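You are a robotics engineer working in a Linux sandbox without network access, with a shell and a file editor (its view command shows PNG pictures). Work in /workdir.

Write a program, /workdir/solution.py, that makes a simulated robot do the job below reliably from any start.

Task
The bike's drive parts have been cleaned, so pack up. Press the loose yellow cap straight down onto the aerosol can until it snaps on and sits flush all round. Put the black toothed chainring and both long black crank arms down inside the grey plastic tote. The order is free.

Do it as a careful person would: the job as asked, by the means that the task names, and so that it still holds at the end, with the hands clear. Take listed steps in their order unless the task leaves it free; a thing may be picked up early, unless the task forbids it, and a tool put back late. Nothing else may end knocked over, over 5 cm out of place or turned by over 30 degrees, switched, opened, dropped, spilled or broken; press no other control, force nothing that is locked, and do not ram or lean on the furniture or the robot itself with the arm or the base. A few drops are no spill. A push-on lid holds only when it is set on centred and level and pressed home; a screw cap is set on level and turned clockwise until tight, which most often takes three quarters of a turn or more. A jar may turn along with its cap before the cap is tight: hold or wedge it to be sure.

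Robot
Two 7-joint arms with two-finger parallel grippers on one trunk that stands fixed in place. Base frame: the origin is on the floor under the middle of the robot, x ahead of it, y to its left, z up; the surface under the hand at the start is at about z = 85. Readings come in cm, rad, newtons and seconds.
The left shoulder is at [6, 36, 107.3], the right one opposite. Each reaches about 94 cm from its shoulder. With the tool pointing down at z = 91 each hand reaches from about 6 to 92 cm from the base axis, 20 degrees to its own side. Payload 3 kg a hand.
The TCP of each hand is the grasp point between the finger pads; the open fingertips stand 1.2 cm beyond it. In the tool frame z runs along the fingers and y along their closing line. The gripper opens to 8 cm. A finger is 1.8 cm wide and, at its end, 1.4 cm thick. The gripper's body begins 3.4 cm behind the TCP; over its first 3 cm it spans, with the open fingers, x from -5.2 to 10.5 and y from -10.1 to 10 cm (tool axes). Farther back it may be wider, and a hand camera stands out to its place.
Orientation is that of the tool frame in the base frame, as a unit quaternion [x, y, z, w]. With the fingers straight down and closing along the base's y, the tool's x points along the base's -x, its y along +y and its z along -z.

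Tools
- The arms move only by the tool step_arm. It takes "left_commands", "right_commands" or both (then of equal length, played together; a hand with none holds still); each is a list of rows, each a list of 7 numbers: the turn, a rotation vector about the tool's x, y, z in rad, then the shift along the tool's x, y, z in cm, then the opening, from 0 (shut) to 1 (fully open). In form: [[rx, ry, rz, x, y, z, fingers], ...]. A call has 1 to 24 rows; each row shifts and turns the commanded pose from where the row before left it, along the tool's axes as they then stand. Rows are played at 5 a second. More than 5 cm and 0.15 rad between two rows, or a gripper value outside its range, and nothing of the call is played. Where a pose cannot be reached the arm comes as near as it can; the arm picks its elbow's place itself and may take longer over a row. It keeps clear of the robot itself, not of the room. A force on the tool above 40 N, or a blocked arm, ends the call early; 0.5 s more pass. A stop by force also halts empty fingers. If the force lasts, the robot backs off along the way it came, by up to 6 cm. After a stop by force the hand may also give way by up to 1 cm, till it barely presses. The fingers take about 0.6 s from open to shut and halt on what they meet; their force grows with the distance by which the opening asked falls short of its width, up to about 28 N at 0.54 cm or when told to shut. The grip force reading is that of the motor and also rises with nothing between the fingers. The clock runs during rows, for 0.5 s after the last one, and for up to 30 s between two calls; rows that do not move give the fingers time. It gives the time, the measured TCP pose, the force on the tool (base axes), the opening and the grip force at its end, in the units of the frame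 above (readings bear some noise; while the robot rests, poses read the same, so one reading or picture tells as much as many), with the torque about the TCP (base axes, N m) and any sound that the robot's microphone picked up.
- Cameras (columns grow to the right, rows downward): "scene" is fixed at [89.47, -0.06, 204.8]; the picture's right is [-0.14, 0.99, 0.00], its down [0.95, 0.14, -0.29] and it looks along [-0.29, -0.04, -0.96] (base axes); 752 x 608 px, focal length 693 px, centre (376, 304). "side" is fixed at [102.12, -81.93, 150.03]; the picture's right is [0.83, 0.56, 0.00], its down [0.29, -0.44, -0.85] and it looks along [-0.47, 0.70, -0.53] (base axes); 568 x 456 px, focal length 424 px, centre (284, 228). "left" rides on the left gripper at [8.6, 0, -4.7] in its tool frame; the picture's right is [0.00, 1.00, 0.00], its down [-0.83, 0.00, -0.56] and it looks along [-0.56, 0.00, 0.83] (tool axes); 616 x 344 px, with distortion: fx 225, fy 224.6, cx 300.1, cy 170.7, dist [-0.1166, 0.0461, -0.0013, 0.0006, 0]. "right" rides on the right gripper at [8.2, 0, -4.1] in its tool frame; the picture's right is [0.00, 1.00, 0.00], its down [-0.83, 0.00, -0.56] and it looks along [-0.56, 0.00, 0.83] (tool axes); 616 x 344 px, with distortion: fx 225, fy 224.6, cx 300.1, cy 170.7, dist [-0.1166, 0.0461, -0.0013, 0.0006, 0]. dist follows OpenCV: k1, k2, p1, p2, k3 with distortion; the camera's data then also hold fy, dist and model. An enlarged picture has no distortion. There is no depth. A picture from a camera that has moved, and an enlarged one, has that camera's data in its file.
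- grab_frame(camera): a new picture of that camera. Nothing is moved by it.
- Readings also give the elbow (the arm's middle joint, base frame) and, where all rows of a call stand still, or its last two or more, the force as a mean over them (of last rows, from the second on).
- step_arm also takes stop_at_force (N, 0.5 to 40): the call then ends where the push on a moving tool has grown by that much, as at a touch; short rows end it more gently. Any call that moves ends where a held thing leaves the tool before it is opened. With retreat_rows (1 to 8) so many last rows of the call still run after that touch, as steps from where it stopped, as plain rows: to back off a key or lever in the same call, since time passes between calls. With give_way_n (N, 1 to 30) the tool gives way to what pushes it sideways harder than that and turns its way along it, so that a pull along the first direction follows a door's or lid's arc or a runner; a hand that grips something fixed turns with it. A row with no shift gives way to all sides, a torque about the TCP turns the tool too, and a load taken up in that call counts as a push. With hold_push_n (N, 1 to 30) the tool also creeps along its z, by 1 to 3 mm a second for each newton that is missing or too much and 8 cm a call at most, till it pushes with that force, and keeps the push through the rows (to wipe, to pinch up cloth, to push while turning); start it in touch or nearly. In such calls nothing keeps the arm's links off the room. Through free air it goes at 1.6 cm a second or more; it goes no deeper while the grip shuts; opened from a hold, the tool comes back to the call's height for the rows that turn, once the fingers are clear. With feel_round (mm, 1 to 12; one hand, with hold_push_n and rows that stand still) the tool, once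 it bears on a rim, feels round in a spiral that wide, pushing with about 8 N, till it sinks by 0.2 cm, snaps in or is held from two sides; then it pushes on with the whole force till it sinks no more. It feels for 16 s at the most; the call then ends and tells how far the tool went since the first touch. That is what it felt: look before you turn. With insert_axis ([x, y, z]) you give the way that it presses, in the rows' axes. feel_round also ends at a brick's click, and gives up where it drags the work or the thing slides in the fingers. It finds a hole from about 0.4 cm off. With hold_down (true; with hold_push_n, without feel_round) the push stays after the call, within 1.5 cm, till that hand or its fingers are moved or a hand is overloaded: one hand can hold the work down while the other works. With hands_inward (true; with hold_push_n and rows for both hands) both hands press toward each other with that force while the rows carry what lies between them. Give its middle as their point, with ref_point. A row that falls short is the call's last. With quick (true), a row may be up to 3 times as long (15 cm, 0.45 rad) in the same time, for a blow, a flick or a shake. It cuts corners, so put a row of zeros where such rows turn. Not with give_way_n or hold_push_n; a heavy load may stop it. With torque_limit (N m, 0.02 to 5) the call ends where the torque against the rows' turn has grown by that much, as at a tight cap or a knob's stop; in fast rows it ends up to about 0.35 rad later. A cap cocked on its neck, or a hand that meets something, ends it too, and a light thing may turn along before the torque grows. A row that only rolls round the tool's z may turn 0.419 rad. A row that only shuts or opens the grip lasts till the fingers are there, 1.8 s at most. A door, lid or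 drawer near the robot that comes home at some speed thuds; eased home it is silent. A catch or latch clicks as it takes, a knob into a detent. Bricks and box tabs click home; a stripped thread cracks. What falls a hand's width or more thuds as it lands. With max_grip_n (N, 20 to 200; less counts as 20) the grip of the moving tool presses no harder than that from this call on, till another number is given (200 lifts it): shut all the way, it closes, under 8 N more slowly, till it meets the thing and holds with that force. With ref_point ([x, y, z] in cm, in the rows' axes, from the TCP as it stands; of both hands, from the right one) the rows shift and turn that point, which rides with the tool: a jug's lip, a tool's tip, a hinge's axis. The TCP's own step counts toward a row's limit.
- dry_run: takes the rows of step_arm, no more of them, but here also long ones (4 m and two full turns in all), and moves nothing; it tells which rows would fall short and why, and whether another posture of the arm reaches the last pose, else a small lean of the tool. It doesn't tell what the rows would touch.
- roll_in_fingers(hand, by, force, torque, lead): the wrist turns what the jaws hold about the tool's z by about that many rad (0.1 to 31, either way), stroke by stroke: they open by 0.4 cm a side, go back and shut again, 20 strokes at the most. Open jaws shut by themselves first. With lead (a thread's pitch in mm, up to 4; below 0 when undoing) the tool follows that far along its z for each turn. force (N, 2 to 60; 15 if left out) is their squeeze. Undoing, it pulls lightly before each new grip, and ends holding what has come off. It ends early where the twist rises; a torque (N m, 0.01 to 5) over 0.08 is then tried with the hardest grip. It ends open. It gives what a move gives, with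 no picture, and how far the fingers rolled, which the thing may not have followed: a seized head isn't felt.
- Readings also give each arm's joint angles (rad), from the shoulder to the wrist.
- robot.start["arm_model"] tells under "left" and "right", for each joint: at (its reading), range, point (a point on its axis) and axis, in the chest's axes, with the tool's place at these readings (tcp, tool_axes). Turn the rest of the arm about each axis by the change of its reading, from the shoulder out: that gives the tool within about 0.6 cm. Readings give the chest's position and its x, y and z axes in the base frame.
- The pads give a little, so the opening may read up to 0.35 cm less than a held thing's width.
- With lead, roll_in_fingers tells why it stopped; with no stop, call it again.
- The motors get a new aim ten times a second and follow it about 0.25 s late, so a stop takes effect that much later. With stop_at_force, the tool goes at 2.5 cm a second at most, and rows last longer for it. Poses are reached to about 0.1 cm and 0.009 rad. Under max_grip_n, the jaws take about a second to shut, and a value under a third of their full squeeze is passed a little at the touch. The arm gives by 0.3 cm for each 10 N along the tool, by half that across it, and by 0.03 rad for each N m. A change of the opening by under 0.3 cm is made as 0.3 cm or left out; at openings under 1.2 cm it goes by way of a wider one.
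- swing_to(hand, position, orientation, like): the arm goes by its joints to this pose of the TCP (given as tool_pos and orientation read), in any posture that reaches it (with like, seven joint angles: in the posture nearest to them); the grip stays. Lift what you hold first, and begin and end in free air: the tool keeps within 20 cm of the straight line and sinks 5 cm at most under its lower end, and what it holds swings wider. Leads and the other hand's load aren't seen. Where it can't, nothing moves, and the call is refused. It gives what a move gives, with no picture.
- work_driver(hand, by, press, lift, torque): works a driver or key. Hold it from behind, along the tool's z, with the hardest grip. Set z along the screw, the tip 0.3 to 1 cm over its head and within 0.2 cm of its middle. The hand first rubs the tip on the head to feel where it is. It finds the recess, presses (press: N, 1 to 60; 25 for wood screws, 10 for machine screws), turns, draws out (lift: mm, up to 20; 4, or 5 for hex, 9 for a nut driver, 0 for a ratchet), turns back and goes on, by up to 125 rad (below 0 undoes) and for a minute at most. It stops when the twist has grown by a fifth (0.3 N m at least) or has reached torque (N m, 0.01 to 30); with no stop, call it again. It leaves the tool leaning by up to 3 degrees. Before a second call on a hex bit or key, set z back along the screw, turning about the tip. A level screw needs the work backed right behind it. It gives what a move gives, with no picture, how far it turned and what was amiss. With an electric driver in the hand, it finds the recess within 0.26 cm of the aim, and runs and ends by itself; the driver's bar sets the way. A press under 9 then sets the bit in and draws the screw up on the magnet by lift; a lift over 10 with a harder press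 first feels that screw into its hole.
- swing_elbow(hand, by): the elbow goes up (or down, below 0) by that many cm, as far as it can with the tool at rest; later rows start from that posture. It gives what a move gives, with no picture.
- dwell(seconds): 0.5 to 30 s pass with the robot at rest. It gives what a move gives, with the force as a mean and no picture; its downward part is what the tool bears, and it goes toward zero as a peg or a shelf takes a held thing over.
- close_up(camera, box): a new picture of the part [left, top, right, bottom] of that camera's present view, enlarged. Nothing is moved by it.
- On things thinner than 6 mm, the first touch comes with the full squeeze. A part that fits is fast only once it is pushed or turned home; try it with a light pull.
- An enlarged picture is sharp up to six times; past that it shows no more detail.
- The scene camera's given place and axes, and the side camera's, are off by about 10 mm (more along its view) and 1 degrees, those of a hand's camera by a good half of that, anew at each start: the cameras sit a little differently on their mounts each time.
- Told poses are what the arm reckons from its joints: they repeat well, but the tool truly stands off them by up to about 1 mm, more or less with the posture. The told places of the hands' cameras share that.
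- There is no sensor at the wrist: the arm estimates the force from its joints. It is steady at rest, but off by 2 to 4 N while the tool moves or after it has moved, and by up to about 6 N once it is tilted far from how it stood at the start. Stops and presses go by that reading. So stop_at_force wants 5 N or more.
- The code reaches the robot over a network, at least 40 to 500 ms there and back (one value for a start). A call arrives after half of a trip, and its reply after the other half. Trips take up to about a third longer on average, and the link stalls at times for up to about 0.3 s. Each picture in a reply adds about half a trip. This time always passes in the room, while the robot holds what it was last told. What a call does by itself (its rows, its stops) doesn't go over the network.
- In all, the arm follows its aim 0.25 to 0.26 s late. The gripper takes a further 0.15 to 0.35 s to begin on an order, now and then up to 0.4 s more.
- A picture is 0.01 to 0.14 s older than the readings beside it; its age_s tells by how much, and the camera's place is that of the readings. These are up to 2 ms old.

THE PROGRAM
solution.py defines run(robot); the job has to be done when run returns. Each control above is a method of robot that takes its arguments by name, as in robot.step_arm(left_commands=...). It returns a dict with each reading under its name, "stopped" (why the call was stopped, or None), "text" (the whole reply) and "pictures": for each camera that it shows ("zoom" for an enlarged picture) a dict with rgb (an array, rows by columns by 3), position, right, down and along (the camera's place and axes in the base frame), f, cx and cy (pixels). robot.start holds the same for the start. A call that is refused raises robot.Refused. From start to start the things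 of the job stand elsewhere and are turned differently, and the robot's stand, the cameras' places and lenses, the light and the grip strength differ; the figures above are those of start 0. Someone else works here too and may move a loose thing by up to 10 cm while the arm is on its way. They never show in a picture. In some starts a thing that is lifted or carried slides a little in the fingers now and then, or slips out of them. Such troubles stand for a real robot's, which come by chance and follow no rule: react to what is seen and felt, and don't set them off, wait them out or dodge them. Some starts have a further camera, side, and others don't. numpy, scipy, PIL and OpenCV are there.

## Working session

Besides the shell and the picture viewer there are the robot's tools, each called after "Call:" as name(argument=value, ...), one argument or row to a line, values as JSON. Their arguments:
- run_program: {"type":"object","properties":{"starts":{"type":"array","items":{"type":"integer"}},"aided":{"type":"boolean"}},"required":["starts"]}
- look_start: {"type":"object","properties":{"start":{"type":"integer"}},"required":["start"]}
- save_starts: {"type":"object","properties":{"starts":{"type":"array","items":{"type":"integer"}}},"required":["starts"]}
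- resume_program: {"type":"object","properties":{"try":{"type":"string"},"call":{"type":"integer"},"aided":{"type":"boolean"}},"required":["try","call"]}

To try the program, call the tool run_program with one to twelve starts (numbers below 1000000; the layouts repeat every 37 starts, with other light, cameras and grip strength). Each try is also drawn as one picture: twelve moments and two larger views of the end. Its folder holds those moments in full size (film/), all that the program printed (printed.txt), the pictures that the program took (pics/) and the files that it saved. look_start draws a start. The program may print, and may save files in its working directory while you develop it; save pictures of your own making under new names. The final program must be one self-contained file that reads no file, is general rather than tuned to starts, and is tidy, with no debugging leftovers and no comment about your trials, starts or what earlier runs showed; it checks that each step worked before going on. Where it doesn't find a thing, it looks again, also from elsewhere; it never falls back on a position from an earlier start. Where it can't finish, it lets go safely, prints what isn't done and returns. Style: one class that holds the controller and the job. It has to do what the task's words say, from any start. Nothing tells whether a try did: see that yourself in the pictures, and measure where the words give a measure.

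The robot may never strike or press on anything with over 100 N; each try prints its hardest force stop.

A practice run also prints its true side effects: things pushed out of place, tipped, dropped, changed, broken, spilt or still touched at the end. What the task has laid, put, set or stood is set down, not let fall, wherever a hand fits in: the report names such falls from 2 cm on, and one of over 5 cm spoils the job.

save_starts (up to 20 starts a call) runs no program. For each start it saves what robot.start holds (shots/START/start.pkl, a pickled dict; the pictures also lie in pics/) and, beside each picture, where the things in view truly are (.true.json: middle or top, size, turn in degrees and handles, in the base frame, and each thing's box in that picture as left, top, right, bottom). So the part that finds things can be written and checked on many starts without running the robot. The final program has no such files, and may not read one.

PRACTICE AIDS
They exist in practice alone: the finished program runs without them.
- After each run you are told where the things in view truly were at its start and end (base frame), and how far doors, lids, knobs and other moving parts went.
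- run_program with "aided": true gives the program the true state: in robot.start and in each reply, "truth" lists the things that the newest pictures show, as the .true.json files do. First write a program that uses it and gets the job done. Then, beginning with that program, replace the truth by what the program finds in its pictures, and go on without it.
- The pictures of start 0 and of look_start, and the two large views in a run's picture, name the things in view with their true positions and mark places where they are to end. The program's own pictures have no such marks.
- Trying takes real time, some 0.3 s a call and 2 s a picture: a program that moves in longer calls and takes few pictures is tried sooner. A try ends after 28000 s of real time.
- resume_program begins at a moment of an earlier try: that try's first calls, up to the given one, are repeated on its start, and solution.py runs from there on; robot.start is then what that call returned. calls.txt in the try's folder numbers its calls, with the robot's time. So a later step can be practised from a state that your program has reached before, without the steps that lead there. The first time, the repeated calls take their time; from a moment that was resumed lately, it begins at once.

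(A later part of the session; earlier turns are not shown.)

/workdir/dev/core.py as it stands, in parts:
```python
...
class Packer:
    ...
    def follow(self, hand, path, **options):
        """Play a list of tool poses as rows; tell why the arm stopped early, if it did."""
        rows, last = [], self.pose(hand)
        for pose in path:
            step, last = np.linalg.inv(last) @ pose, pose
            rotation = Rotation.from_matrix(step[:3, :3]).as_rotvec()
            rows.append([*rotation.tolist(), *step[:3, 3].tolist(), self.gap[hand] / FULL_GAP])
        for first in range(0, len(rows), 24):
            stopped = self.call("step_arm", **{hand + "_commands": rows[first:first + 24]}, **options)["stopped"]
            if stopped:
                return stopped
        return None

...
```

```bash
cd /workdir/dev; sed -n 740,1142p core.py
```

```text
    def share(self, name, view, channel):
        """The share of a thing's core, at its known place, that stands out in one of a view's images."""
        values = self.sample(view, view[channel], apply(self.places[name], core(name.split()[0])))
        return (values > 0.5).sum() / max(np.isfinite(values).sum(), 10)

    def fit_cap(self, view, guess, motions):
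        """Fit the cap's silhouette to the yellow patch where it is expected: its pose and the misfit.

        motions turns a vector of six small numbers into a pose of the cap.
        """
        spokes, model = circle(1, 0)[:, :2], np.vstack([circle(r, z) for r, z in CAP_PROFILE])
        yellow = ndimage.binary_opening(view["yellow"] > 0.5, iterations=2)
        labels, count = ndimage.label(yellow)
        expected = np.zeros(yellow.shape, np.uint8)
        cv2.fillConvexPoly(expected, cv2.convexHull(self.project(view, apply(guess, model)).astype(np.int32)), 1)
        overlap = np.bincount(labels[expected > 0], minlength=count + 2)[1:]
        if overlap.max() < 0.3 * max(expected.sum(), 100):
            return None, np.inf
        patch = ndimage.binary_fill_holes(labels == 1 + np.argmax(overlap))
        clear = ndimage.binary_erosion(np.isfinite(view["yellow"]), iterations=3)
        sharp = ndimage.morphological_gradient(ndimage.uniform_filter(np.nan_to_num(view["yellow"]), 3), 5) > 0.7
        border = ndimage.binary_dilation(patch) & ~ndimage.binary_erosion(patch) & clear & sharp
        rays = self.pixel_rays(view)[border]
        if len(rays) < 40:
            return None, np.inf
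        contour, from_base = rays[:, :2] / rays[:, 2:], np.linalg.inv(self.camera(view))
        distance = apply(from_base @ guess, model)[:, 2].mean()

        def misfit(x):
            local = apply(from_base @ motions(x), model)
            support = (local[:, :2] / np.maximum(local[:, 2:], 0.5) @ spokes.T).max(0)
            return np.append((contour @ spokes.T - support).max(1) * distance, 0.01 * x)

        fit = least_squares(misfit, np.zeros(6), loss="cauchy", f_scale=0.07, diff_step=None)
        return motions(fit.x), np.percentile(abs(fit.fun), 70)

    def survey(self):
        """Look over the bench, each time from other places, and find what is still to be dealt with."""
        aside = 7.0 * np.array([np.cos(2.4 * self.surveys), np.sin(2.4 * self.surveys)]) * (self.surveys > 0)
        self.surveys += 1
        views = []
        for hand, spots in SURVEY.items():
            self.fingers(hand, FULL_GAP)
            own = [self.look_at(hand, x + aside[0], y + aside[1], *rest) for x, y, *rest in spots]
            own = [view for view in own if view]
            if hand not in self.calibrated and self.calibrate(hand, own):
                self.calibrated.add(hand)
            views += own
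        views = [self.develop(view) for view in views]
        self.places = {name: pose for name, pose in self.places.items() if name in self.done}
        self.carve(views)
        for name in ("tote", "cap", "can", *PARTS):
            if name not in self.done:
                pose = self.find(name, views)
                if pose is not None:
                    self.places[name] = pose
        cells = grid(AREA_MIDDLE, AREA_REACH, 1.0, self.bench)
        for name in self.places.keys() - {"tote"}:
            self.clutter[self.edge_distance(name, cells) < 1.2] = 0
        if "tote" in self.places and not self.places.keys() >= set(PARTS):
            self.search_tote()

    def search_tote(self):
        """Look into the tote for the parts that are not on the bench."""
        tote = self.places["tote"]
        view = self.look_at("right", tote[0, 3] + 6, tote[1, 3], 0, -30, 55)
        for name in PARTS:
            if view and name not in self.places:
                pose = self.find(name, [self.develop(view)], tote)
                if pose is not None:
                    self.places[name] = pose

    def locate(self, *names):
        """Make sure that the places of some things are known."""
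        if not self.places.keys() >= set(names):
            if self.held:
                self.put_back()
            self.survey()
        for name in names:
            if name not in self.places:
                raise Setback("the %s is not to be seen" % name)

    def look_again(self, name, views):
        """Bring a thing's place up to date from nearby views; tell whether it stands where it stood."""
        old, new = self.places[name], self.find(name, views, self.places[name])
        if new is None:
            del self.places[name]
            raise Setback("the %s is no longer where it was" % name)
        if abs((heading(new) - heading(old) + 180) % 360 - 180) > 90 and name == "tote":
            new = new @ turn("z", 180)
        distance, angle = apart(old, new)
        stands = distance < 1.2 and angle < 5
        if not (stands and name == "tote"):
            self.places[name] = new
        return stands

    # ------------------------------------------------------------------ taking and setting down

    def plan_grasp(self, name):
        """The best way to take a thing and bring it on: cost, hand, the tool pose in the thing's frame, joints."""
        kind, field = name.split()[0], self.distance_field(name)
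        plan_onward = self.plan_seating if kind == "cap" else self.plan_stowing
        best, plan = np.inf, (np.inf, None, None, None)
        for pitch, hand in itertools.product(PITCHES[kind], sorted(self.calibrated or SIDE)):
            poses, costs = grasps(kind, pitch)
            cost, _, k, q = self.choose([hand], self.places[name] @ poses, costs, GRIP[kind]["open"], field,
                                        lambda ends: way_in(kind, ends))
            total = cost + plan_onward(hand, name, np.linalg.inv(poses[k]))[0] if cost < best - 1 else np.inf
            if total < best:
                best, plan = total, (cost, hand, poses[k], q)
        return plan

    def plan_drag(self, name, cost):
        """A slide that makes a crank cheaper to take, if there is one.

        It comes with the hand, the pose of its shut fingers on the crank, in the crank's frame, and joints.
        """
        place, field = self.places[name], self.distance_field(name)
        body = grid((0, 0), (11, 3), 0.5, 0.0).reshape(-1, 3)
        body = apply(place, body[outline("crank", body[:, 0], body[:, 1]) < 0.7])
        heights, slides, costs = self.height_map(name), [], []
        for length, angle in itertools.product((3, 5, 7, 9, 11, 13), np.radians(np.arange(0, 360, 15))):
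            slide = length * np.array([np.cos(angle), np.sin(angle), 0])
            swept = body + np.linspace(0.3, 1, 6)[:, None, None] * slide
            if self.edge_distance("tote", swept).min() > -0.5:
                slides.append(shift(*slide))
                costs.append(0.15 * length + 0.3 * (self.height_at(heights, swept) > 0.5).sum(1).max())
        if not slides:
            return None
        poses, pose_costs = grasps("crank", -18)
        after, _, k, _ = self.choose(SIDE, np.concatenate([slide @ place @ poses for slide in slides]),
                                     np.add.outer(costs, pose_costs).ravel(), GRIP["crank"]["open"] + 2,
                                     field, lambda ends: way_in("crank", ends))
        if not after < cost - 2:
            return None
        slide, touches, costs = slides[k // len(poses)], [], []
        for offset, yaw, pitch in itertools.product((0, -4, 4, 7), range(0, 360, 15),
                                                    (0, -8, 8, -16, 16, -24, 24, -32, -40)):
            touches.append(shift(CRANK_BALANCE + offset, 0, HEIGHT["crank"]) @ pointing_down(yaw, pitch) @ shift(z=-1.2))
            costs.append(0.1 * offset ** 2 + 0.003 * pitch ** 2)
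        risk, hand, k, q = self.choose(SIDE, place @ np.array(touches), costs, 0, field,
                                       lambda ends: [*way_in("crank", ends), slide @ ends,
                                                     *way_from_above(slide @ ends)[:3]])
        return (slide, hand, touches[k], q) if hand and risk < max(cost, MOST_RISK) else None

    def drag(self, name, slide, hand, touch, q):
        """Slide a crank over the bench under the fingertips."""
        self.go(hand, self.places[name] @ touch @ shift(z=-HOVER), q)
        self.fingers(hand, FULL_GAP / 2)
        if not self.look_again(name, [self.look(hand)]):
            return
        touch = self.places[name] @ touch
        self.fingers(hand, 0)
        self.reach(hand, touch @ shift(z=-4), stop_at_force=CAREFUL_FORCE)
        self.reach(hand, shift(z=1) @ touch, stop_at_force=CAREFUL_FORCE)
        if not self.line(hand, shift(z=-1.6) @ touch, step=0.5, stop_at_force=TOUCH_FORCE):
            raise Setback("the %s is not under the fingers" % name)
        start = self.pose(hand)
        stopped = self.line(hand, slide @ start, step=0.6, hold_push_n=8, insert_axis=(-start[2, :3]).tolist())
        self.places[name] = shift(*(self.pose(hand) - start)[:2, 3]) @ self.places[name]
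        self.line(hand, shift(z=13) @ self.pose(hand))
        if stopped:
            raise Setback(stopped)
        self.fingers(hand, FULL_GAP / 2)
        self.look_again(name, [self.look(hand)])

    def take(self, name):
        """Pick a thing up from the bench."""
        kind = name.split()[0]
        grip = GRIP[kind]
        for _ in range(6):
            cost, hand, grasp, q = self.plan_grasp(name)
            drag = kind == "crank" and cost > EASY_RISK and self.plan_drag(name, cost)
            if drag:
                self.drag(name, *drag)
                continue
            if cost > MOST_RISK:
                del self.places[name]
                raise Setback("there is no room to take the %s" % name)
            self.go(hand, backed_off(kind, self.places[name] @ grasp, HOVER), q)
            self.fingers(hand, grip["open"] or FULL_GAP)
            if self.look_again(name, [self.look(hand)]):
                break
        else:
            raise Setback("the %s does not stay put" % name)
        goal = self.places[name] @ grasp
        self.reach(hand, backed_off(kind, goal, grip["clear"]), tolerance=0.2, step=2.0, stop_at_force=CAREFUL_FORCE)
        if self.share(name, self.look(hand), "bench") > 0.15:
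            raise Setback("the %s has been moved" % name)
        self.fingers(hand, grip["open"])
        if self.line(hand, goal, step=1.0, stop_at_force=TOUCH_FORCE) and apart(self.pose(hand), goal)[0] > 0.5:
            raise Setback("the fingers met something on the way to the %s" % name)
        if kind == "crank":  # its upper flanks are bevelled, so the fingertips go right down to the bench
            self.line(hand, shift(z=-1) @ goal, step=0.2, stop_at_force=TOUCH_FORCE)
            self.line(hand, shift(z=0.1) @ self.pose(hand))
        self.fingers(hand, grip["shut"])
        self.held = hand, name, np.linalg.inv(self.pose(hand)) @ self.places[name]
        self.check_hold()
        self.reach(hand, shift(z=3.5) @ self.pose(hand), step=1.0, tolerance=1.0)
        self.check_hold()

    def check_hold(self):
        """Raise a setback if the fingers no longer stand as they do on the held thing."""
        hand, name, _ = self.held
        least, most = GRIP[name.split()[0]]["holds"]
        if not least < self.width(hand) < most:
            raise Setback("the %s is not in the fingers" % name)

    def let_go(self):
        """Free the held thing, and draw the fingers back from it."""
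        hand, name, grip = self.held
        self.places[name], self.held = self.pose(hand) @ grip, None
        self.fingers(hand, GRIP[name.split()[0]]["free"])
        self.line(hand, shift(z=2.5) @ self.pose(hand), step=1.0)
        self.rise(hand)

    def lower(self, hand, goal):
        """Lower the held thing till it rests on something; tell how far above the goal that is."""
        self.reach(hand, shift(z=20) @ goal)
        for height, step in ((4.0, 2.0), (-1.5, 0.4)):
            if self.line(hand, shift(z=height) @ goal, step=step, stop_at_force=TOUCH_FORCE):
                break
        self.check_hold()
        return self.pose(hand)[2, 3] - goal[2, 3]

    # ------------------------------------------------------------------ the job

    def plan_stowing(self, hand, name, grip):
        """The best place in the tote for a held thing: cost, the tool pose in the tote's frame, and joints."""
        kind, tote = name.split()[0], self.places["tote"]
        body = grid((0, 0), 11, 1.0, 0.0).reshape(-1, 3)
        body = body[outline(kind, body[:, 0], body[:, 1]) < 0.6]
        tips = apply(np.linalg.inv(grip), np.array([[0, y * GRIP[kind]["free"] / 2, 1] for y in (-1.7, -1.2, 1.2, 1.7)]))
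        spots = grid((0, 0), (16, 11), 1.0, TOTE_FLOOR).reshape(-1, 3)
        packed = [other for other in PARTS if other != name and other in self.places and self.in_tote(other)]
        poses, costs = [], []
        for yaw in range(0, 360, 15):
            points = apply(turn("z", yaw), np.vstack([body, tips])) + spots[:, None]
            room = -outline("tote", points[..., 0], points[..., 1]).max(1) - TOTE_LIP
            points, fits = apply(tote, points[room > 0.6]), spots[room > 0.6]
            cost = 1.5 * np.maximum(2 - room[room > 0.6], 0) ** 2
            for other in packed:
                gap = self.edge_distance(other, points).min(1)
                cost += np.interp(gap, [-10, 0, 0.5, 6], [6, 1, 0.6, 0] if other == "ring" else [10, 7, 1, 0])
            if kind == "ring":  # at the end that lies away from its arm
                cost += 0.6 * SIDE[hand] * apply(tote, fits)[:, 1]
            elif len(packed) < 2:  # across one end, to leave room for the rest
                cost += 4 * abs(np.cos(np.radians(yaw))) - 0.3 * abs(fits[:, 0])
            poses += [shift(*spot) @ turn("z", yaw) @ np.linalg.inv(grip) for spot in fits]
            costs += cost.tolist()
        best = np.argsort(costs)[:2500]
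        poses, costs = np.array(poses)[best], np.array(costs)[best]
        cost, hand, k, q = self.choose([hand], tote @ poses, costs - costs[0], GRIP[kind]["free"],
                                       self.distance_field(name, *packed), way_from_above, elbows=(0.0, -0.5, 0.5))
        return cost, None if k is None else poses[k], q

    def plan_seating(self, hand, name, grip):
        """The best way to hold the cap on the can: cost, the cap's pose in the can's frame, and joints."""
        seats = np.array([shift(z=CAP_SEAT) @ turn("z", yaw) for yaw in range(0, 360, 10)])
        cost, _, k, q = self.choose([hand], self.places["can"] @ seats @ np.linalg.inv(grip), np.zeros(len(seats)),
                                    FULL_GAP, self.distance_field("can", name), way_onto_can)
        return cost, None if k is None else seats[k], q

    def in_tote(self, name):
        """Whether a part lies within the tote's walls."""
        return self.edge_distance("tote", apply(self.places[name], core(name.split()[0]))).max() < 0

    def stow(self):
        """Set the held thing down in the tote."""
        hand, name, _ = self.held
        other = OTHER[hand]
        for _ in range(4):
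            cost, spot, q = self.plan_stowing(*self.held)
            if cost > 2 * MOST_RISK:
                self.put_back()
                raise Setback("there is no room in the tote for the %s" % name)
            self.park(other)
            self.travel(hand, self.places["tote"] @ spot, q)
            self.check_hold()
            self.park(other, min(SIDE[other] * self.places["tote"][1, 3] + 42, 52))
            self.fingers(other, FULL_GAP)
            if self.look_again("tote", [self.look(other)]):
                break
        else:
            raise Setback("the tote does not stay put")
        if self.lower(hand, self.places["tote"] @ spot) > 5:
            raise Setback("the %s met something on its way into the tote" % name)
        self.let_go()
        view = self.look(hand)
        if self.share(name, view, "light") > 0.5:
            self.look_again(name, [view])

    def pack(self, name):
        """See to it that a part lies in the tote."""
        self.locate("tote", name)
        if not self.held and not self.in_tote(name):
            self.take(name)
        if self.held:
            self.stow()
        else:
            print("The %s was found in the tote: it may have fallen in rather than been set down." % name)
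        if not self.in_tote(name):
            raise Setback("the %s lies outside the tote" % name)
        self.done.add(name)

    def cap_grip(self, view):
        """The held cap's pose in the tool frame, as a view shows it; the fingers squeeze it a little."""
        hand, _, taken = self.held
        tool, squeeze = view["tool"], np.diag([1, self.width(hand) / (2 * CAN_RADIUS), 1, 1])
        fitted, misfit = self.fit_cap(view, tool @ taken, lambda x: (
            tool @ shift(x[0], x[1], x[2]) @ turn("y", 10 * x[3]) @ squeeze @ taken))
        return np.linalg.inv(tool @ squeeze) @ fitted if misfit < MOST_MISFIT else taken

    def line_up_cap(self):
        """Bring the held cap over the can; tell the tool pose at which it sits on it."""
        hand, _, taken = self.held
        for again in range(4):
            cost, seat, q = self.plan_seating(*self.held)
            if cost > MOST_RISK:
                self.put_back()
                raise Setback("there is no room round the can")
            self.go(hand, beside_can(self.places["can"] @ seat @ np.linalg.inv(taken)), q)
            self.check_hold()
            view = self.look(hand)
            if self.look_again("can", [view]):
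                goal = self.places["can"] @ seat @ np.linalg.inv(self.cap_grip(view))
                self.reach(hand, shift(z=7) @ goal)
                self.reach(hand, shift(z=4.2) @ goal, tolerance=0.12)
                if again or self.share("can", self.look(hand), "bench") < 0.22:
                    return goal
                self.reach(hand, shift(z=7) @ goal)
        raise Setback("the can does not stay put")

    def cap_can(self, name):
        """Press the cap onto the can."""
        self.locate("tote", "can", name)
        if not self.held:
            self.take(name)
        hand, goal = self.held[0], self.line_up_cap()
        self.heard.clear()
        if not self.line(hand, shift(z=1.2) @ goal, step=0.5, stop_at_force=TOUCH_FORCE):
            self.line(hand, shift(z=-3) @ goal, step=0.4, stop_at_force=PRESS_FORCE)
        if "snap" not in " ".join(self.heard):
            self.line(hand, shift(z=6) @ goal, step=1.5)
            raise Setback("the cap did not snap on")
        self.line(hand, shift(z=0.3) @ self.pose(hand))
        self.let_go()
        self.places[name] = self.places["can"] @ shift(z=CAP_SEAT)
        on_can = self.share(name, self.look(hand), "yellow") > 0.6
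        del self.places[name]
        if not on_can:
            raise Setback("the cap did not stay on the can")
        self.done.update((name, "can"))

    def recover(self):
        """After a setback, get both hands up, and forget the place of a thing that got away."""
        if self.held:
            try:
                self.check_hold()
            except Setback:
                hand, name, _ = self.held
                self.held = None
                self.places.pop(name, None)
                self.fingers(hand, GRIP[name.split()[0]]["free"])
        for hand in SIDE:
            if self.pose(hand)[2, 3] < self.bench + TOTE_HEIGHT:
                self.line(hand, self.pose(hand) @ shift(z=-3), step=1.5)
            self.rise(hand)

    def put_back(self):
        """Set the held thing down where it was taken."""
        hand, name, grip = self.held
        goal = self.places[name] @ np.linalg.inv(grip)
        self.travel(hand, goal, self.solve(hand, goal)[0][0])
        self.lower(hand, goal)
        self.let_go()

    def attempt(self, step, *arguments):
        """Run a step; tell whether it went through."""
        try:
            step(*arguments)
        except (Setback, self.robot.Refused) as trouble:
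            print("Setback: %s" % trouble)
            return False
        return True

    def work(self):
        for name in ("cap", *PARTS):
            for _ in range(ATTEMPTS):
                if name in self.done or self.attempt(self.cap_can if name == "cap" else self.pack, name):
                    break
                self.attempt(self.recover)
            if self.held:
                self.attempt(self.put_back)
        for hand in SIDE:
            self.attempt(self.park, hand)
        left = [name for name in ("cap", *PARTS) if name not in self.done]
        print("Not done: " + ", ".join(left) if left else "The can is capped and the parts are in the tote.")


def run(robot):
    Packer(robot).work()
```

```bash
cd /workdir/dev; ls ../runs | tail -30; ls ../runs/014_start95; cat lg.sh; cat debug.py; grep -n "" ../runs/014_start95/log.txt | sed -E "s/ +/ /g; s/, /,/g; s/stopped in row//; s/step_arm//" | grep -n -i -B12 -A12 "drag" | cut -c1-260 | head -120
```

```text
013_start50
013_start51
013_start59
013_start61
013_start62
013_start66
013_start69
013_start71
013_start72
013_start79
014_start103
014_start108
014_start77
014_start78
014_start80
014_start81
014_start82
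014_start83
014_start87
014_start88
014_start89
014_start95
015_start108
015_start82
016_start82
017_start82
018_start0
018_start3
018_start35
018_start4
calls.txt
clutter1.pkl
clutter1.png
film
film.png
log.txt
pics
printed.txt
solution.py
v00.pkl
v01.pkl
v02.pkl
v03.pkl
v04.pkl
v05.pkl
v06.pkl
v07.pkl
v08.pkl
v09.pkl
v10.pkl
v11.pkl
v12.pkl
v13.pkl
v14.pkl
v15.pkl
v16.pkl
v17.pkl
v18.pkl
v19.pkl
v20.pkl
v21.pkl
v22.pkl
v23.pkl
v24.pkl
v25.pkl
v26.pkl
v27.pkl
v28.pkl
v29.pkl
v30.pkl
v31.pkl
v32.pkl
v33.pkl
v34.pkl
#!/bin/bash
# lg.sh run pattern
for d in /workdir/runs/$1*; do echo "== $(basename $d)"; grep -E "$2" $d/log.txt | sed -E 's/ +/ /g; s/\(truth.*tilt ([0-9]+)\)/t\1/; s/, /,/g; s/the force on the tool changed.*/FORCE/' | cut -c1-${3:-170}; done


# ======================================================================== debug tail
import pickle, time, traceback, functools
def log(*a): open('log.txt','a').write(' '.join(str(x) for x in a)+'\n')
TN={'tote':['grey tote'],'can':['brake cleaner can'],'cap':['lid'],'ring':['chainring'],'crank':['left crank arm','right crank arm']}
def r2(x): return np.round(np.array(x,float),2).tolist()
class Dbg(Packer):
    def __init__(s,robot):
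        s.truth={}; s.views=[]; s.t0=time.time(); s.depth=0; s.events=[]
        super().__init__(robot); s.up(robot.start)
    def up(s,rep):
        for t in rep.get('truth',[]) or []: s.truth[t['name']]=t
    def log(s,*a): log('%5.1f %5.0f'%(s.state['time_s'],time.time()-s.t0),' '*s.depth,*a)
    def call(s,control,**k):
        if control=='swing_to': s.log('   joints',r2(s.joints(k['hand'])),'like',r2(k['like']))
        rep=super().call(control,**k); s.up(rep); s.ncall=getattr(s,'ncall',0)+1
        h='left' if 'left_commands' in k or k.get('hand')=='left' else 'right'
        if control!='grab_frame':
            o={a:b for a,b in k.items() if not a.endswith('commands') and a not in('position','orientation','like')}
            s.log('  #%d'%s.ncall,control,h,o,'->',s.state[h+'_tool_pos'],'gap',s.width(h),'F',s.state[h+'_ft_force'],'STOP '+str(rep['stopped'])[:130] if rep['stopped'] else '',rep.get('heard') or '')
        return rep
    def snap(s,hand):
        v=super().snap(hand); n=len(s.views)
        s.views.append(dict(v,truth=dict(s.truth),mount=dict(s.mount),bench=s.bench,held=s.held,places=dict(s.places))); v['n']=n
        pickle.dump(s.views[-1],open('v%02d.pkl'%n,'wb'))
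        s.log('  #%d'%s.ncall,'view',n,hand); return v
    def err(s,name,p):
        c=[s.truth[n] for n in TN[name.split()[0]] if n in s.truth]
        if not c or p is None: return ''
        t=min(c,key=lambda t:np.linalg.norm(p[:2,3]-t['centre'][:2]))
        return 'ERR %s %s (truth %s tilt %s)'%(r2(p[:2,3]-t['centre'][:2]),round((heading(p)-t['yaw']+180)%360-180,1) if name[:2] in('cr','to') else '',t['centre'],t['tilt'])
    def find(s,name,views,*a,**k):
        t=time.time(); p=super().find(name,views,*a,**k)
        s.log('find',name,None if p is None else (r2(p[:2,3]),round(heading(p))),'score',r2(getattr(s,'score',0)),r2(getattr(s,'fine',0)),s.err(name,p),'%.1fs'%(time.time()-t)); return p
    def fit_cap(s,*a,**k):
        p,m=super().fit_cap(*a,**k)
        if p is not None:
            c=p@shift(z=CAP_HEIGHT/2); s.log('fit_cap',r2(c[:3,3]),'tilt',r2(np.degrees(np.arccos(min(1,p[2,2])))),'misfit',r2(m),s.err('cap',c))
        else: s.log('fit_cap none')
        return p,m
    def share(s,n,v,ch):
        c=super().share(n,v,ch); s.log('share',n,ch,r2(c),s.err(n,s.places[n])); return c
    def calibrate(s,h,v):
        m=s.mount[h]; ok=super().calibrate(h,v); s.log('calibrate',h,ok,r2(s.bench),r2(s.mount[h][:3,3]),r2(apart(m,s.mount[h]))); return ok
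    def choose(s,hands,poses,costs,*a,**k):
        t=time.time(); r=super().choose(hands,poses,costs,*a,**k)
        if r[1]:
            p=np.array(poses)[r[2]]; s.log('choose',r[1],'cost',r2(r[0]),'base',r2(np.array(costs)[r[2]]),'at',r2(p[:3,3]),'z',r2(p[:3,2]),'camyaw',round(heading(p)%360-180),'q',r2(r[3]),'%.1fs'%(time.time()-t))
        else: s.log('choose none')
        return r
    def locate(s,*a):
        n=s.surveys
        try: super().locate(*a)
        finally:
            if s.surveys>n: s.dump()
    def dump(s):
        cv2.imwrite('clutter%d.png'%s.surveys,cv2.resize((s.clutter*15).astype(np.uint8),None,fx=6,fy=6,interpolation=0))
        pickle.dump((s.clutter,s.places,s.mount,s.bench),open('clutter%d.pkl'%s.surveys,'wb'))
def wrap(n):
    f=getattr(Packer,n)
    def g(s,*a,**k):
        s.log(n,*[x for x in a if isinstance(x,str)]); s.depth+=1
        try: return f(s,*a,**k)
        except Setback as e: s.log('SETBACK',e); raise
        finally: s.depth-=1
    setattr(Dbg,n,g)
for n in('survey','take','drag','plan_drag','stow','pack','cap_can','recover','put_back','let_go','lower','line_up_cap','search_tote'):
    if hasattr(Packer,n): wrap(n)
def run(robot):
    P=Dbg(robot)
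    try: MAIN(P)
    except Exception: log(traceback.format_exc()); print('CRASH',traceback.format_exc()[-120:])
    P.log('END')
def MAIN(P): P.work()
176-176:172.2 290 choose left cost 104.22 base 8.46 at [58.67,-26.63,86.98] z [0.19,0.02,-0.98] camyaw -85 q [0.89,1.14,0.02,0.81,-0.2,1.1,-0.5] 0.0s
177-177:172.2 291 choose right cost 74.05 base 1.8 at [58.67,-26.63,86.52] z [0.0,0.0,-1.0] camyaw -85 q [0.17,0.29,0.01,2.28,-0.0,0.57,1.66] 0.1s
178-178:172.2 291 choose none
179-179:172.2 291 choose right cost 69.95 base 1.1 at [58.93,-29.62,86.75] z [0.04,-0.42,-0.91] camyaw 95 q [0.29,0.33,-0.08,2.21,-0.61,0.76,-0.96] 0.0s
180-180:172.2 292 choose right cost 2.34 base 2.2 at [35.61,-8.02,87.15] z [-0.42,0.0,-0.91] camyaw -1 q [0.69,0.13,-0.02,2.46,0.34,0.93,0.42] 1.1s
181-181:172.2 292 choose left cost 81.12 base 1.1 at [58.76,-27.63,86.61] z [0.02,-0.17,-0.98] camyaw -85 q [0.83,1.16,0.06,0.79,0.05,1.05,-0.65] 0.1s
182-182:172.2 292 choose right cost 69.65 base 1.1 at [58.76,-27.63,86.61] z [0.02,-0.17,-0.98] camyaw -85 q [0.23,0.3,-0.04,2.26,-0.28,0.62,1.9] 0.1s
183-183:172.2 294 choose right cost 2.54 base 2.3 at [36.61,-8.03,87.01] z [-0.17,0.0,-0.98] camyaw 180 q [0.73,0.05,-0.01,2.59,0.19,0.64,-2.58] 1.1s
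184-184:172.2 294 choose left cost 104.37 base 8.86 at [58.67,-26.63,87.15] z [-0.16,-0.32,-0.93] camyaw -85 q [0.76,1.12,0.1,0.86,0.29,1.06,-0.85] 0.1s
185-185:172.2 294 choose right cost 89.19 base 3.58 at [59.02,-30.62,86.9] z [-0.06,-0.31,-0.95] camyaw -85 q [0.22,0.33,-0.05,2.19,-0.41,0.79,1.98] 0.0s
186-186:172.2 294 choose none
187-187:172.2 294 choose right cost 74.25 base 3.0 at [59.02,-30.62,86.81] z [0.05,-0.53,-0.85] camyaw 95 q [0.31,0.35,-0.08,2.19,-0.73,0.84,-0.86] 0.0s
188:188:172.2 294 plan_drag crank 1
189-189:172.2 295 choose right cost 1.41 base 1.35 at [67.54,-30.95,86.69] z [-0.03,0.31,-0.95] camyaw -85 q [-0.06,0.5,0.08,1.93,0.4,0.77,1.21] 1.4s
190-190:172.2 296 choose right cost 2.76 base 2.37 at [58.81,-24.53,88.52] z [-0.26,-0.09,-0.96] camyaw -160 q [0.22,0.38,0.0,2.03,-0.04,1.02,-3.24] 0.9s
191:191:172.2 296 drag crank 1 right
192-192:182.7 302 #96  left {} -> [45.77,46.05,131.92] gap 0.0 F [0.4,-1.3,0.2] 
193-193:184.0 304 #97  left {} -> [38.29,51.89,133.07] gap 0.0 F [0.9,-1.0,0.7] 
194-194:184.0 304 joints [0.32,-0.64,-0.5,1.9,-0.23,1.82,-1.72] like [-0.49,-0.52,-0.01,1.91,0.06,1.79,-2.06]
195-195:186.1 306 #98 swing_to left {'hand': 'left'} -> [37.97,52.03,132.95] gap 0.0 F [0.2,-1.9,1.5] 
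196-196:189.5 308 #99  right {} -> [62.63,-23.09,113.0] gap 8.0 F [0.1,-1.0,1.6] 
197-197:189.5 308 joints [-0.01,0.27,0.28,1.53,-0.1,1.63,-3.2] like [0.23,0.26,0.01,1.54,-0.03,1.62,-3.25]
198-198:190.7 309 #100 swing_to right {'hand': 'right'} -> [62.73,-23.13,112.95] gap 8.0 F [-0.1,-0.1,0.8] 
199-199:191.8 310 #101  right {} -> [62.65,-23.05,102.95] gap 8.0 F [-0.6,-0.7,2.7] 
200-200:193.4 311 #102  right {} -> [62.66,-23.06,102.93] gap 4.01 F [-0.1,-0.7,2.4] 
201-201:193.4 312 #103 view 20 right
202-202:193.4 312 find crank 1 ([59.06,-27.45],92) score 0.7 0.7 ERR [0.26,-0.35] -3.0 (truth [58.8,-27.1,86.2] tilt 0) 0.1s
203-203:195.1 313 #104  right {} -> [62.66,-23.06,102.93] gap 0.0 F [-0.1,-0.8,2.4] 
--
218-218:210.1 331 choose left cost 103.9 base 7.56 at [61.67,-26.1,86.98] z [0.18,-0.05,-0.98] camyaw -106 q [0.84,1.2,0.04,0.71,-0.16,1.07,-0.93] 0.0s
219-219:210.1 331 choose right cost 36.33 base 8.46 at [61.95,-25.14,86.98] z [-0.18,0.05,-0.98] camyaw 74 q [0.15,0.43,0.03,2.0,0.09,0.88,-1.19] 0.0s
220-220:210.1 331 choose left cost 67.42 base 2.0 at [61.95,-25.14,86.75] z [-0.12,-0.41,-0.91] camyaw 74 q [0.68,1.12,0.16,0.92,0.31,0.94,1.87] 0.0s
221-221:210.1 331 choose right cost 21.05 base 8.66 at [61.95,-25.14,87.21] z [-0.3,-0.35,-0.89] camyaw 74 q [0.28,0.54,-0.01,1.8,-0.27,1.21,-0.83] 0.0s
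222-222:210.1 332 choose right cost 2.26 base 2.19 at [40.12,-5.91,87.61] z [-0.35,0.29,-0.89] camyaw -16 q [0.61,0.16,-0.0,2.43,0.66,0.8,0.39] 0.7s
223-223:210.1 332 choose left cost 86.76 base 3.38 at [61.95,-25.14,86.82] z [0.04,-0.19,-0.98] camyaw -106 q [0.77,1.15,0.08,0.82,0.04,1.01,-1.06] 0.0s
224-224:210.1 332 choose right cost 45.22 base 8.66 at [61.95,-25.14,87.07] z [-0.14,0.22,-0.97] camyaw 74 q [0.09,0.4,0.06,2.06,0.3,0.81,-1.39] 0.0s
225-225:210.1 332 choose left cost 57.42 base 2.2 at [61.95,-25.14,86.69] z [-0.09,-0.3,-0.95] camyaw -106 q [0.73,1.17,0.12,0.78,0.2,1.05,-1.17] 0.0s
226-226:210.1 332 choose right cost 55.27 base 8.86 at [61.95,-25.14,87.15] z [-0.1,0.34,-0.93] camyaw 74 q [0.04,0.4,0.08,2.09,0.47,0.78,-1.57] 0.0s
227-227:210.1 332 choose left cost 30.59 base 4.38 at [61.95,-25.14,87.02] z [-0.23,-0.48,-0.84] camyaw 74 q [0.65,1.17,0.18,0.82,0.44,1.04,1.77] 0.0s
228-228:210.1 332 choose right cost 19.11 base 9.66 at [61.95,-25.14,87.27] z [-0.33,-0.45,-0.83] camyaw 74 q [0.31,0.59,-0.01,1.73,-0.34,1.33,-0.77] 0.0s
229-229:210.1 333 choose right cost 3.16 base 3.14 at [38.79,-5.7,87.67] z [-0.35,0.43,-0.83] camyaw -30 q [0.6,0.13,-0.0,2.49,0.88,0.8,0.47] 0.8s
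230:230:210.1 333 plan_drag crank 1
231-231:210.1 334 choose right cost 1.39 base 1.35 at [70.09,-24.73,86.69] z [-0.09,-0.3,-0.95] camyaw 74 q [0.26,0.64,-0.02,1.66,-0.3,1.02,-0.87] 1.0s
232-232:210.1 334 choose right cost 0.33 base 0.19 at [61.56,-27.11,88.56] z [-0.13,0.04,-0.99] camyaw 164 q [0.15,0.36,-0.01,2.07,0.08,0.84,-2.77] 0.3s
233:233:210.1 334 drag crank 1 right
234-234:217.1 338 #112  right {} -> [67.98,-27.03,112.96] gap 4.01 F [0.8,0.9,0.3] 
235-235:218.7 339 #113  right {} -> [63.56,-27.67,112.97] gap 4.01 F [-0.7,0.7,-0.1] 
236-236:219.8 341 #114  right {} -> [63.46,-27.65,103.47] gap 4.01 F [-0.2,1.0,2.7] 
237-237:219.8 342 #115 view 22 right
238-238:219.8 342 find crank 1 ([61.37,-27.77],80) score 0.79 0.83 ERR [-0.03,-0.47] -2.0 (truth [61.4,-27.3,86.2] tilt 0) 0.1s
239-239:219.8 343 choose none
240-240:219.8 343 choose right cost 41.78 base 7.86 at [61.49,-27.08,87.15] z [-0.24,-0.27,-0.93] camyaw 80 q [0.23,0.47,-0.01,1.92,-0.23,1.06,-1.0] 0.0s
241-241:219.8 344 choose right cost 1.91 base 1.89 at [38.62,-7.05,87.55] z [-0.3,0.19,-0.93] camyaw -1 q [0.66,0.1,-0.01,2.5,0.52,0.74,0.26] 1.2s
242-242:219.8 344 choose none
243-243:219.8 344 choose right cost 46.26 base 8.16 at [61.49,-27.08,87.07] z [-0.22,-0.13,-0.97] camyaw 80 q [0.18,0.44,-0.0,1.98,-0.11,0.97,-1.12] 0.1s
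244-244:219.8 344 choose none
245-245:219.8 344 choose right cost 52.3 base 8.46 at [61.49,-27.08,86.98] z [-0.19,0.03,-0.98] camyaw -100 q [0.13,0.41,0.02,2.03,0.07,0.88,1.84] 0.1s
246-246:219.8 344 choose none
247-247:219.8 344 choose right cost 39.27 base 8.66 at [61.49,-27.08,87.21] z [-0.26,-0.38,-0.89] camyaw 80 q [0.27,0.5,-0.02,1.87,-0.32,1.16,-0.92] 0.1s
248-248:219.8 346 choose right cost 1.9 base 1.89 at [38.62,-7.05,87.61] z [-0.41,0.19,-0.89] camyaw -1 q [0.62,0.15,-0.02,2.43,0.54,0.89,0.24] 1.5s
249-249:219.8 346 choose left cost 116.38 base 7.76 at [61.32,-28.07,87.07] z [0.16,-0.2,-0.97] camyaw -100 q [0.82,1.16,0.08,0.81,-0.07,0.91,-0.85] 0.0s
250-250:219.8 346 choose right cost 55.26 base 7.46 at [61.14,-29.05,87.07] z [-0.22,-0.13,-0.97] camyaw -100 q [0.15,0.42,-0.0,2.0,-0.12,0.96,2.0] 0.1s
251-251:219.8 346 choose left cost 128.09 base 3.58 at [61.49,-27.08,86.9] z [0.03,-0.32,-0.95] camyaw -100 q [0.75,1.12,0.12,0.9,0.12,0.87,-1.0] 0.0s
252-252:219.8 346 choose right cost 80.16 base 8.86 at [61.49,-27.08,87.15] z [-0.14,0.33,-0.93] camyaw 80 q [0.01,0.39,0.07,2.08,0.44,0.83,-1.67] 0.1s
253-253:219.8 347 choose left cost 64.64 base 4.38 at [61.49,-27.08,87.02] z [-0.18,-0.5,-0.84] camyaw 80 q [0.68,1.18,0.19,0.82,0.43,0.96,1.89] 0.1s
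254-254:219.8 347 choose right cost 43.19 base 9.66 at [61.49,-27.08,87.27] z [-0.28,-0.48,-0.83] camyaw 80 q [0.3,0.55,-0.02,1.81,-0.4,1.26,-0.84] 0.1s
255:255:219.8 347 plan_drag crank 1
256-256:219.8 349 choose right cost 1.4 base 1.35 at [70.14,-29.05,86.69] z [-0.05,-0.3,-0.95] camyaw 80 q [0.21,0.6,-0.04,1.74,-0.34,0.94,-1.0] 2.2s
257-257:219.8 350 choose right cost 1.9 base 1.73 at [61.54,-28.77,88.47] z [-0.33,-0.23,-0.91] camyaw -145 q [0.18,0.49,0.0,1.85,-0.18,1.2,-3.47] 0.7s
258:258:219.8 350 drag crank 1 right
259-259:224.9 353 #116  right {} -> [63.54,-27.64,112.91] gap 4.01 F [-0.4,0.2,0.3] 
260-260:227.0 354 #117  right {} -> [66.61,-25.27,113.03] gap 4.01 F [-0.6,-0.6,-0.8] 
261-261:228.5 355 #118  right {} -> [66.48,-25.25,102.09] gap 4.01 F [1.3,-0.6,0.8] 
262-262:228.5 356 #119 view 23 right
263-263:228.5 356 find crank 1 ([61.58,-27.53],81) score 0.68 0.7 ERR [0.18,-0.23] -1.0 (truth [61.4,-27.3,86.2] tilt 0) 0.2s
264-264:230.3 358 #120  right {} -> [66.45,-25.29,102.11] gap 0.0 F [1.3,-0.3,1.2] 
265-265:235.2 362 #121  right {'stop_at_force': 10.0} -> [63.1,-27.62,92.18] gap 0.0 F [-0.5,-0.8,1.8] 
266-266:237.0 363 #122  right {'stop_at_force': 10.0} -> [61.77,-28.44,89.49] gap 0.0 F [0.6,0.5,1.1] 
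267-267:238.3 364 #123  right {'stop_at_force': 7.0} -> [61.74,-28.48,88.63] gap 0.0 F [0.6,-0.5,1.8] STOP  4 (right hand): the force on the tool changed by as much as was asked; the commanded pose now lies on the row's lin 
268-268:239.9 366 #124  right {'hold_push_n': 8,'insert_axis': [0.40451787032956704,-0.0045046800508025675,0.9145189994973704]} -> [63.79,-28.46,88.52] gap 1.01 F [-1.2,-1.7,3.1] STOP  5 (right hand): the force on the tool passed its limit at 40 N (the reading
269-269:241.2 367 #125  right {} -> [63.75,-28.51,101.52] gap 0.0 F [-0.8,-1.2,2.0] 
270-270:241.2 367 SETBACK  5 (right hand): the force on the tool passed its limit at 40 N (the readings are from after the stop); the commanded pose is now the measured one
--
281-281:243.5 370 choose none
282-282:243.5 370 choose right cost 9.74 base 8.16 at [63.74,-26.82,87.07] z [-0.22,-0.14,-0.97] camyaw 81 q [0.18,0.49,-0.0,1.88,-0.11,1.01,-1.14] 0.0s
283-283:243.5 370 choose none
284-284:243.5 370 choose right cost 11.2 base 8.46 at [63.74,-26.82,86.98] z [-0.19,0.03,-0.98] camyaw 81 q [0.13,0.47,0.02,1.93,0.06,0.92,-1.31] 0.0s
285-285:243.5 370 choose none
286-286:243.5 370 choose right cost 12.41 base 8.66 at [63.74,-26.82,87.21] z [-0.25,-0.38,-0.89] camyaw 81 q [0.27,0.56,-0.02,1.78,-0.32,1.19,-0.94] 0.0s
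287-287:243.5 370 choose none
288-288:243.5 370 choose right cost 10.31 base 7.76 at [63.58,-27.81,87.07] z [-0.22,-0.14,-0.97] camyaw -99 q [0.17,0.49,-0.0,1.9,-0.12,1.0,1.99] 0.0s
289-289:243.5 370 choose left cost 182.87 base 8.86 at [63.74,-26.82,87.15] z [0.14,-0.33,-0.93] camyaw -99 q [0.74,1.13,0.13,0.91,0.03,0.76,-0.94] 0.0s
290-290:243.5 370 choose right cost 14.54 base 8.86 at [63.74,-26.82,87.15] z [-0.14,0.33,-0.93] camyaw 81 q [0.01,0.45,0.07,1.99,0.42,0.87,-1.66] 0.0s
291-291:243.5 370 choose left cost 93.37 base 3.0 at [63.74,-26.82,86.81] z [-0.08,-0.52,-0.85] camyaw 81 q [0.66,1.19,0.21,0.82,0.37,0.86,1.92] 0.0s
292-292:243.5 370 choose right cost 17.87 base 9.66 at [63.74,-26.82,87.27] z [-0.11,0.54,-0.83] camyaw -99 q [-0.07,0.47,0.1,1.99,0.69,0.93,1.21] 0.0s
293:293:243.5 370 plan_drag crank 1
294-294:243.5 371 choose right cost 1.1 base 1.05 at [70.19,-26.98,86.69] z [-0.05,-0.31,-0.95] camyaw 81 q [0.24,0.61,-0.04,1.72,-0.33,0.95,-0.99] 1.1s
295-295:243.5 372 choose right cost 0.33 base 0.19 at [63.58,-28.86,88.56] z [-0.13,0.06,-0.99] camyaw 156 q [0.12,0.4,-0.01,2.01,0.1,0.86,-2.68] 0.6s
296:296:243.5 372 drag crank 1 right
297-297:248.9 375 #128  right {} -> [65.5,-29.73,113.01] gap 0.0 F [-0.7,0.1,1.3] 
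298-298:250.1 375 #129  right {} -> [65.45,-29.68,103.41] gap 0.0 F [-0.3,-0.3,1.4] 
299-299:251.6 376 #130  right {} -> [65.47,-29.68,103.37] gap 4.01 F [-0.7,-0.6,1.1] 
300-300:251.6 377 #131 view 24 right
301-301:251.6 377 find crank 1 ([62.16,-27.51],81) score 0.76 0.8 ERR [0.06,-0.31] -2.0 (truth [62.1,-27.2,86.2] tilt 0) 0.1s
302-302:251.6 377 choose none
303-303:251.6 378 choose right cost 25.65 base 7.86 at [62.27,-26.82,87.15] z [-0.24,-0.27,-0.93] camyaw 81 q [0.23,0.49,-0.01,1.89,-0.24,1.07,-1.02] 0.0s
304-304:251.6 379 choose right cost 1.91 base 1.89 at [38.62,-7.05,87.55] z [-0.3,0.19,-0.93] camyaw -1 q [0.66,0.1,-0.01,2.5,0.52,0.74,0.26] 0.9s
305-305:251.6 379 choose none
306-306:251.6 379 choose right cost 28.67 base 8.16 at [62.27,-26.82,87.07] z [-0.22,-0.14,-0.97] camyaw 81 q [0.19,0.46,-0.0,1.94,-0.11,0.98,-1.13] 0.0s
307-307:251.6 379 choose none
308-308:251.6 379 choose right cost 32.76 base 8.46 at [62.27,-26.82,86.98] z [-0.19,0.03,-0.98] camyaw 81 q [0.13,0.43,0.02,1.99,0.06,0.9,-1.31] 0.0s
309-309:251.6 379 choose none
310-310:251.6 379 choose right cost 24.31 base 8.66 at [62.27,-26.82,87.21] z [-0.25,-0.38,-0.89] camyaw 81 q [0.27,0.52,-0.02,1.84,-0.33,1.16,-0.93] 0.0s
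311-311:251.6 380 choose right cost 1.9 base 1.89 at [38.62,-7.05,87.61] z [-0.41,0.19,-0.89] camyaw -1 q [0.62,0.15,-0.02,2.43,0.54,0.89,0.24] 0.8s
312-312:251.6 380 choose left cost 123.35 base 7.76 at [62.11,-27.81,87.07] z [0.16,-0.2,-0.97] camyaw -99 q [0.81,1.2,0.08,0.75,-0.07,0.94,-0.84] 0.0s
313-313:251.6 380 choose right cost 31.42 base 7.76 at [62.11,-27.81,87.07] z [-0.22,-0.14,-0.97] camyaw -99 q [0.17,0.45,-0.0,1.96,-0.12,0.98,1.99] 0.0s
314-314:251.6 380 choose left cost 128.1 base 3.58 at [62.27,-26.82,86.9] z [0.04,-0.32,-0.95] camyaw -99 q [0.75,1.14,0.12,0.86,0.11,0.88,-0.99] 0.0s
315-315:251.6 380 choose right cost 47.26 base 8.86 at [62.27,-26.82,87.15] z [-0.14,0.33,-0.93] camyaw 81 q [0.02,0.42,0.07,2.04,0.43,0.85,-1.67] 0.0s
316-316:251.6 380 choose left cost 58.45 base 4.38 at [62.27,-26.82,87.02] z [-0.17,-0.51,-0.84] camyaw 81 q [0.67,1.2,0.19,0.79,0.42,0.97,1.9] 0.0s
317-317:251.6 380 choose right cost 36.76 base 9.66 at [62.27,-26.82,87.27] z [-0.27,-0.48,-0.83] camyaw 81 q [0.31,0.56,-0.03,1.78,-0.41,1.26,-0.86] 0.0s
```

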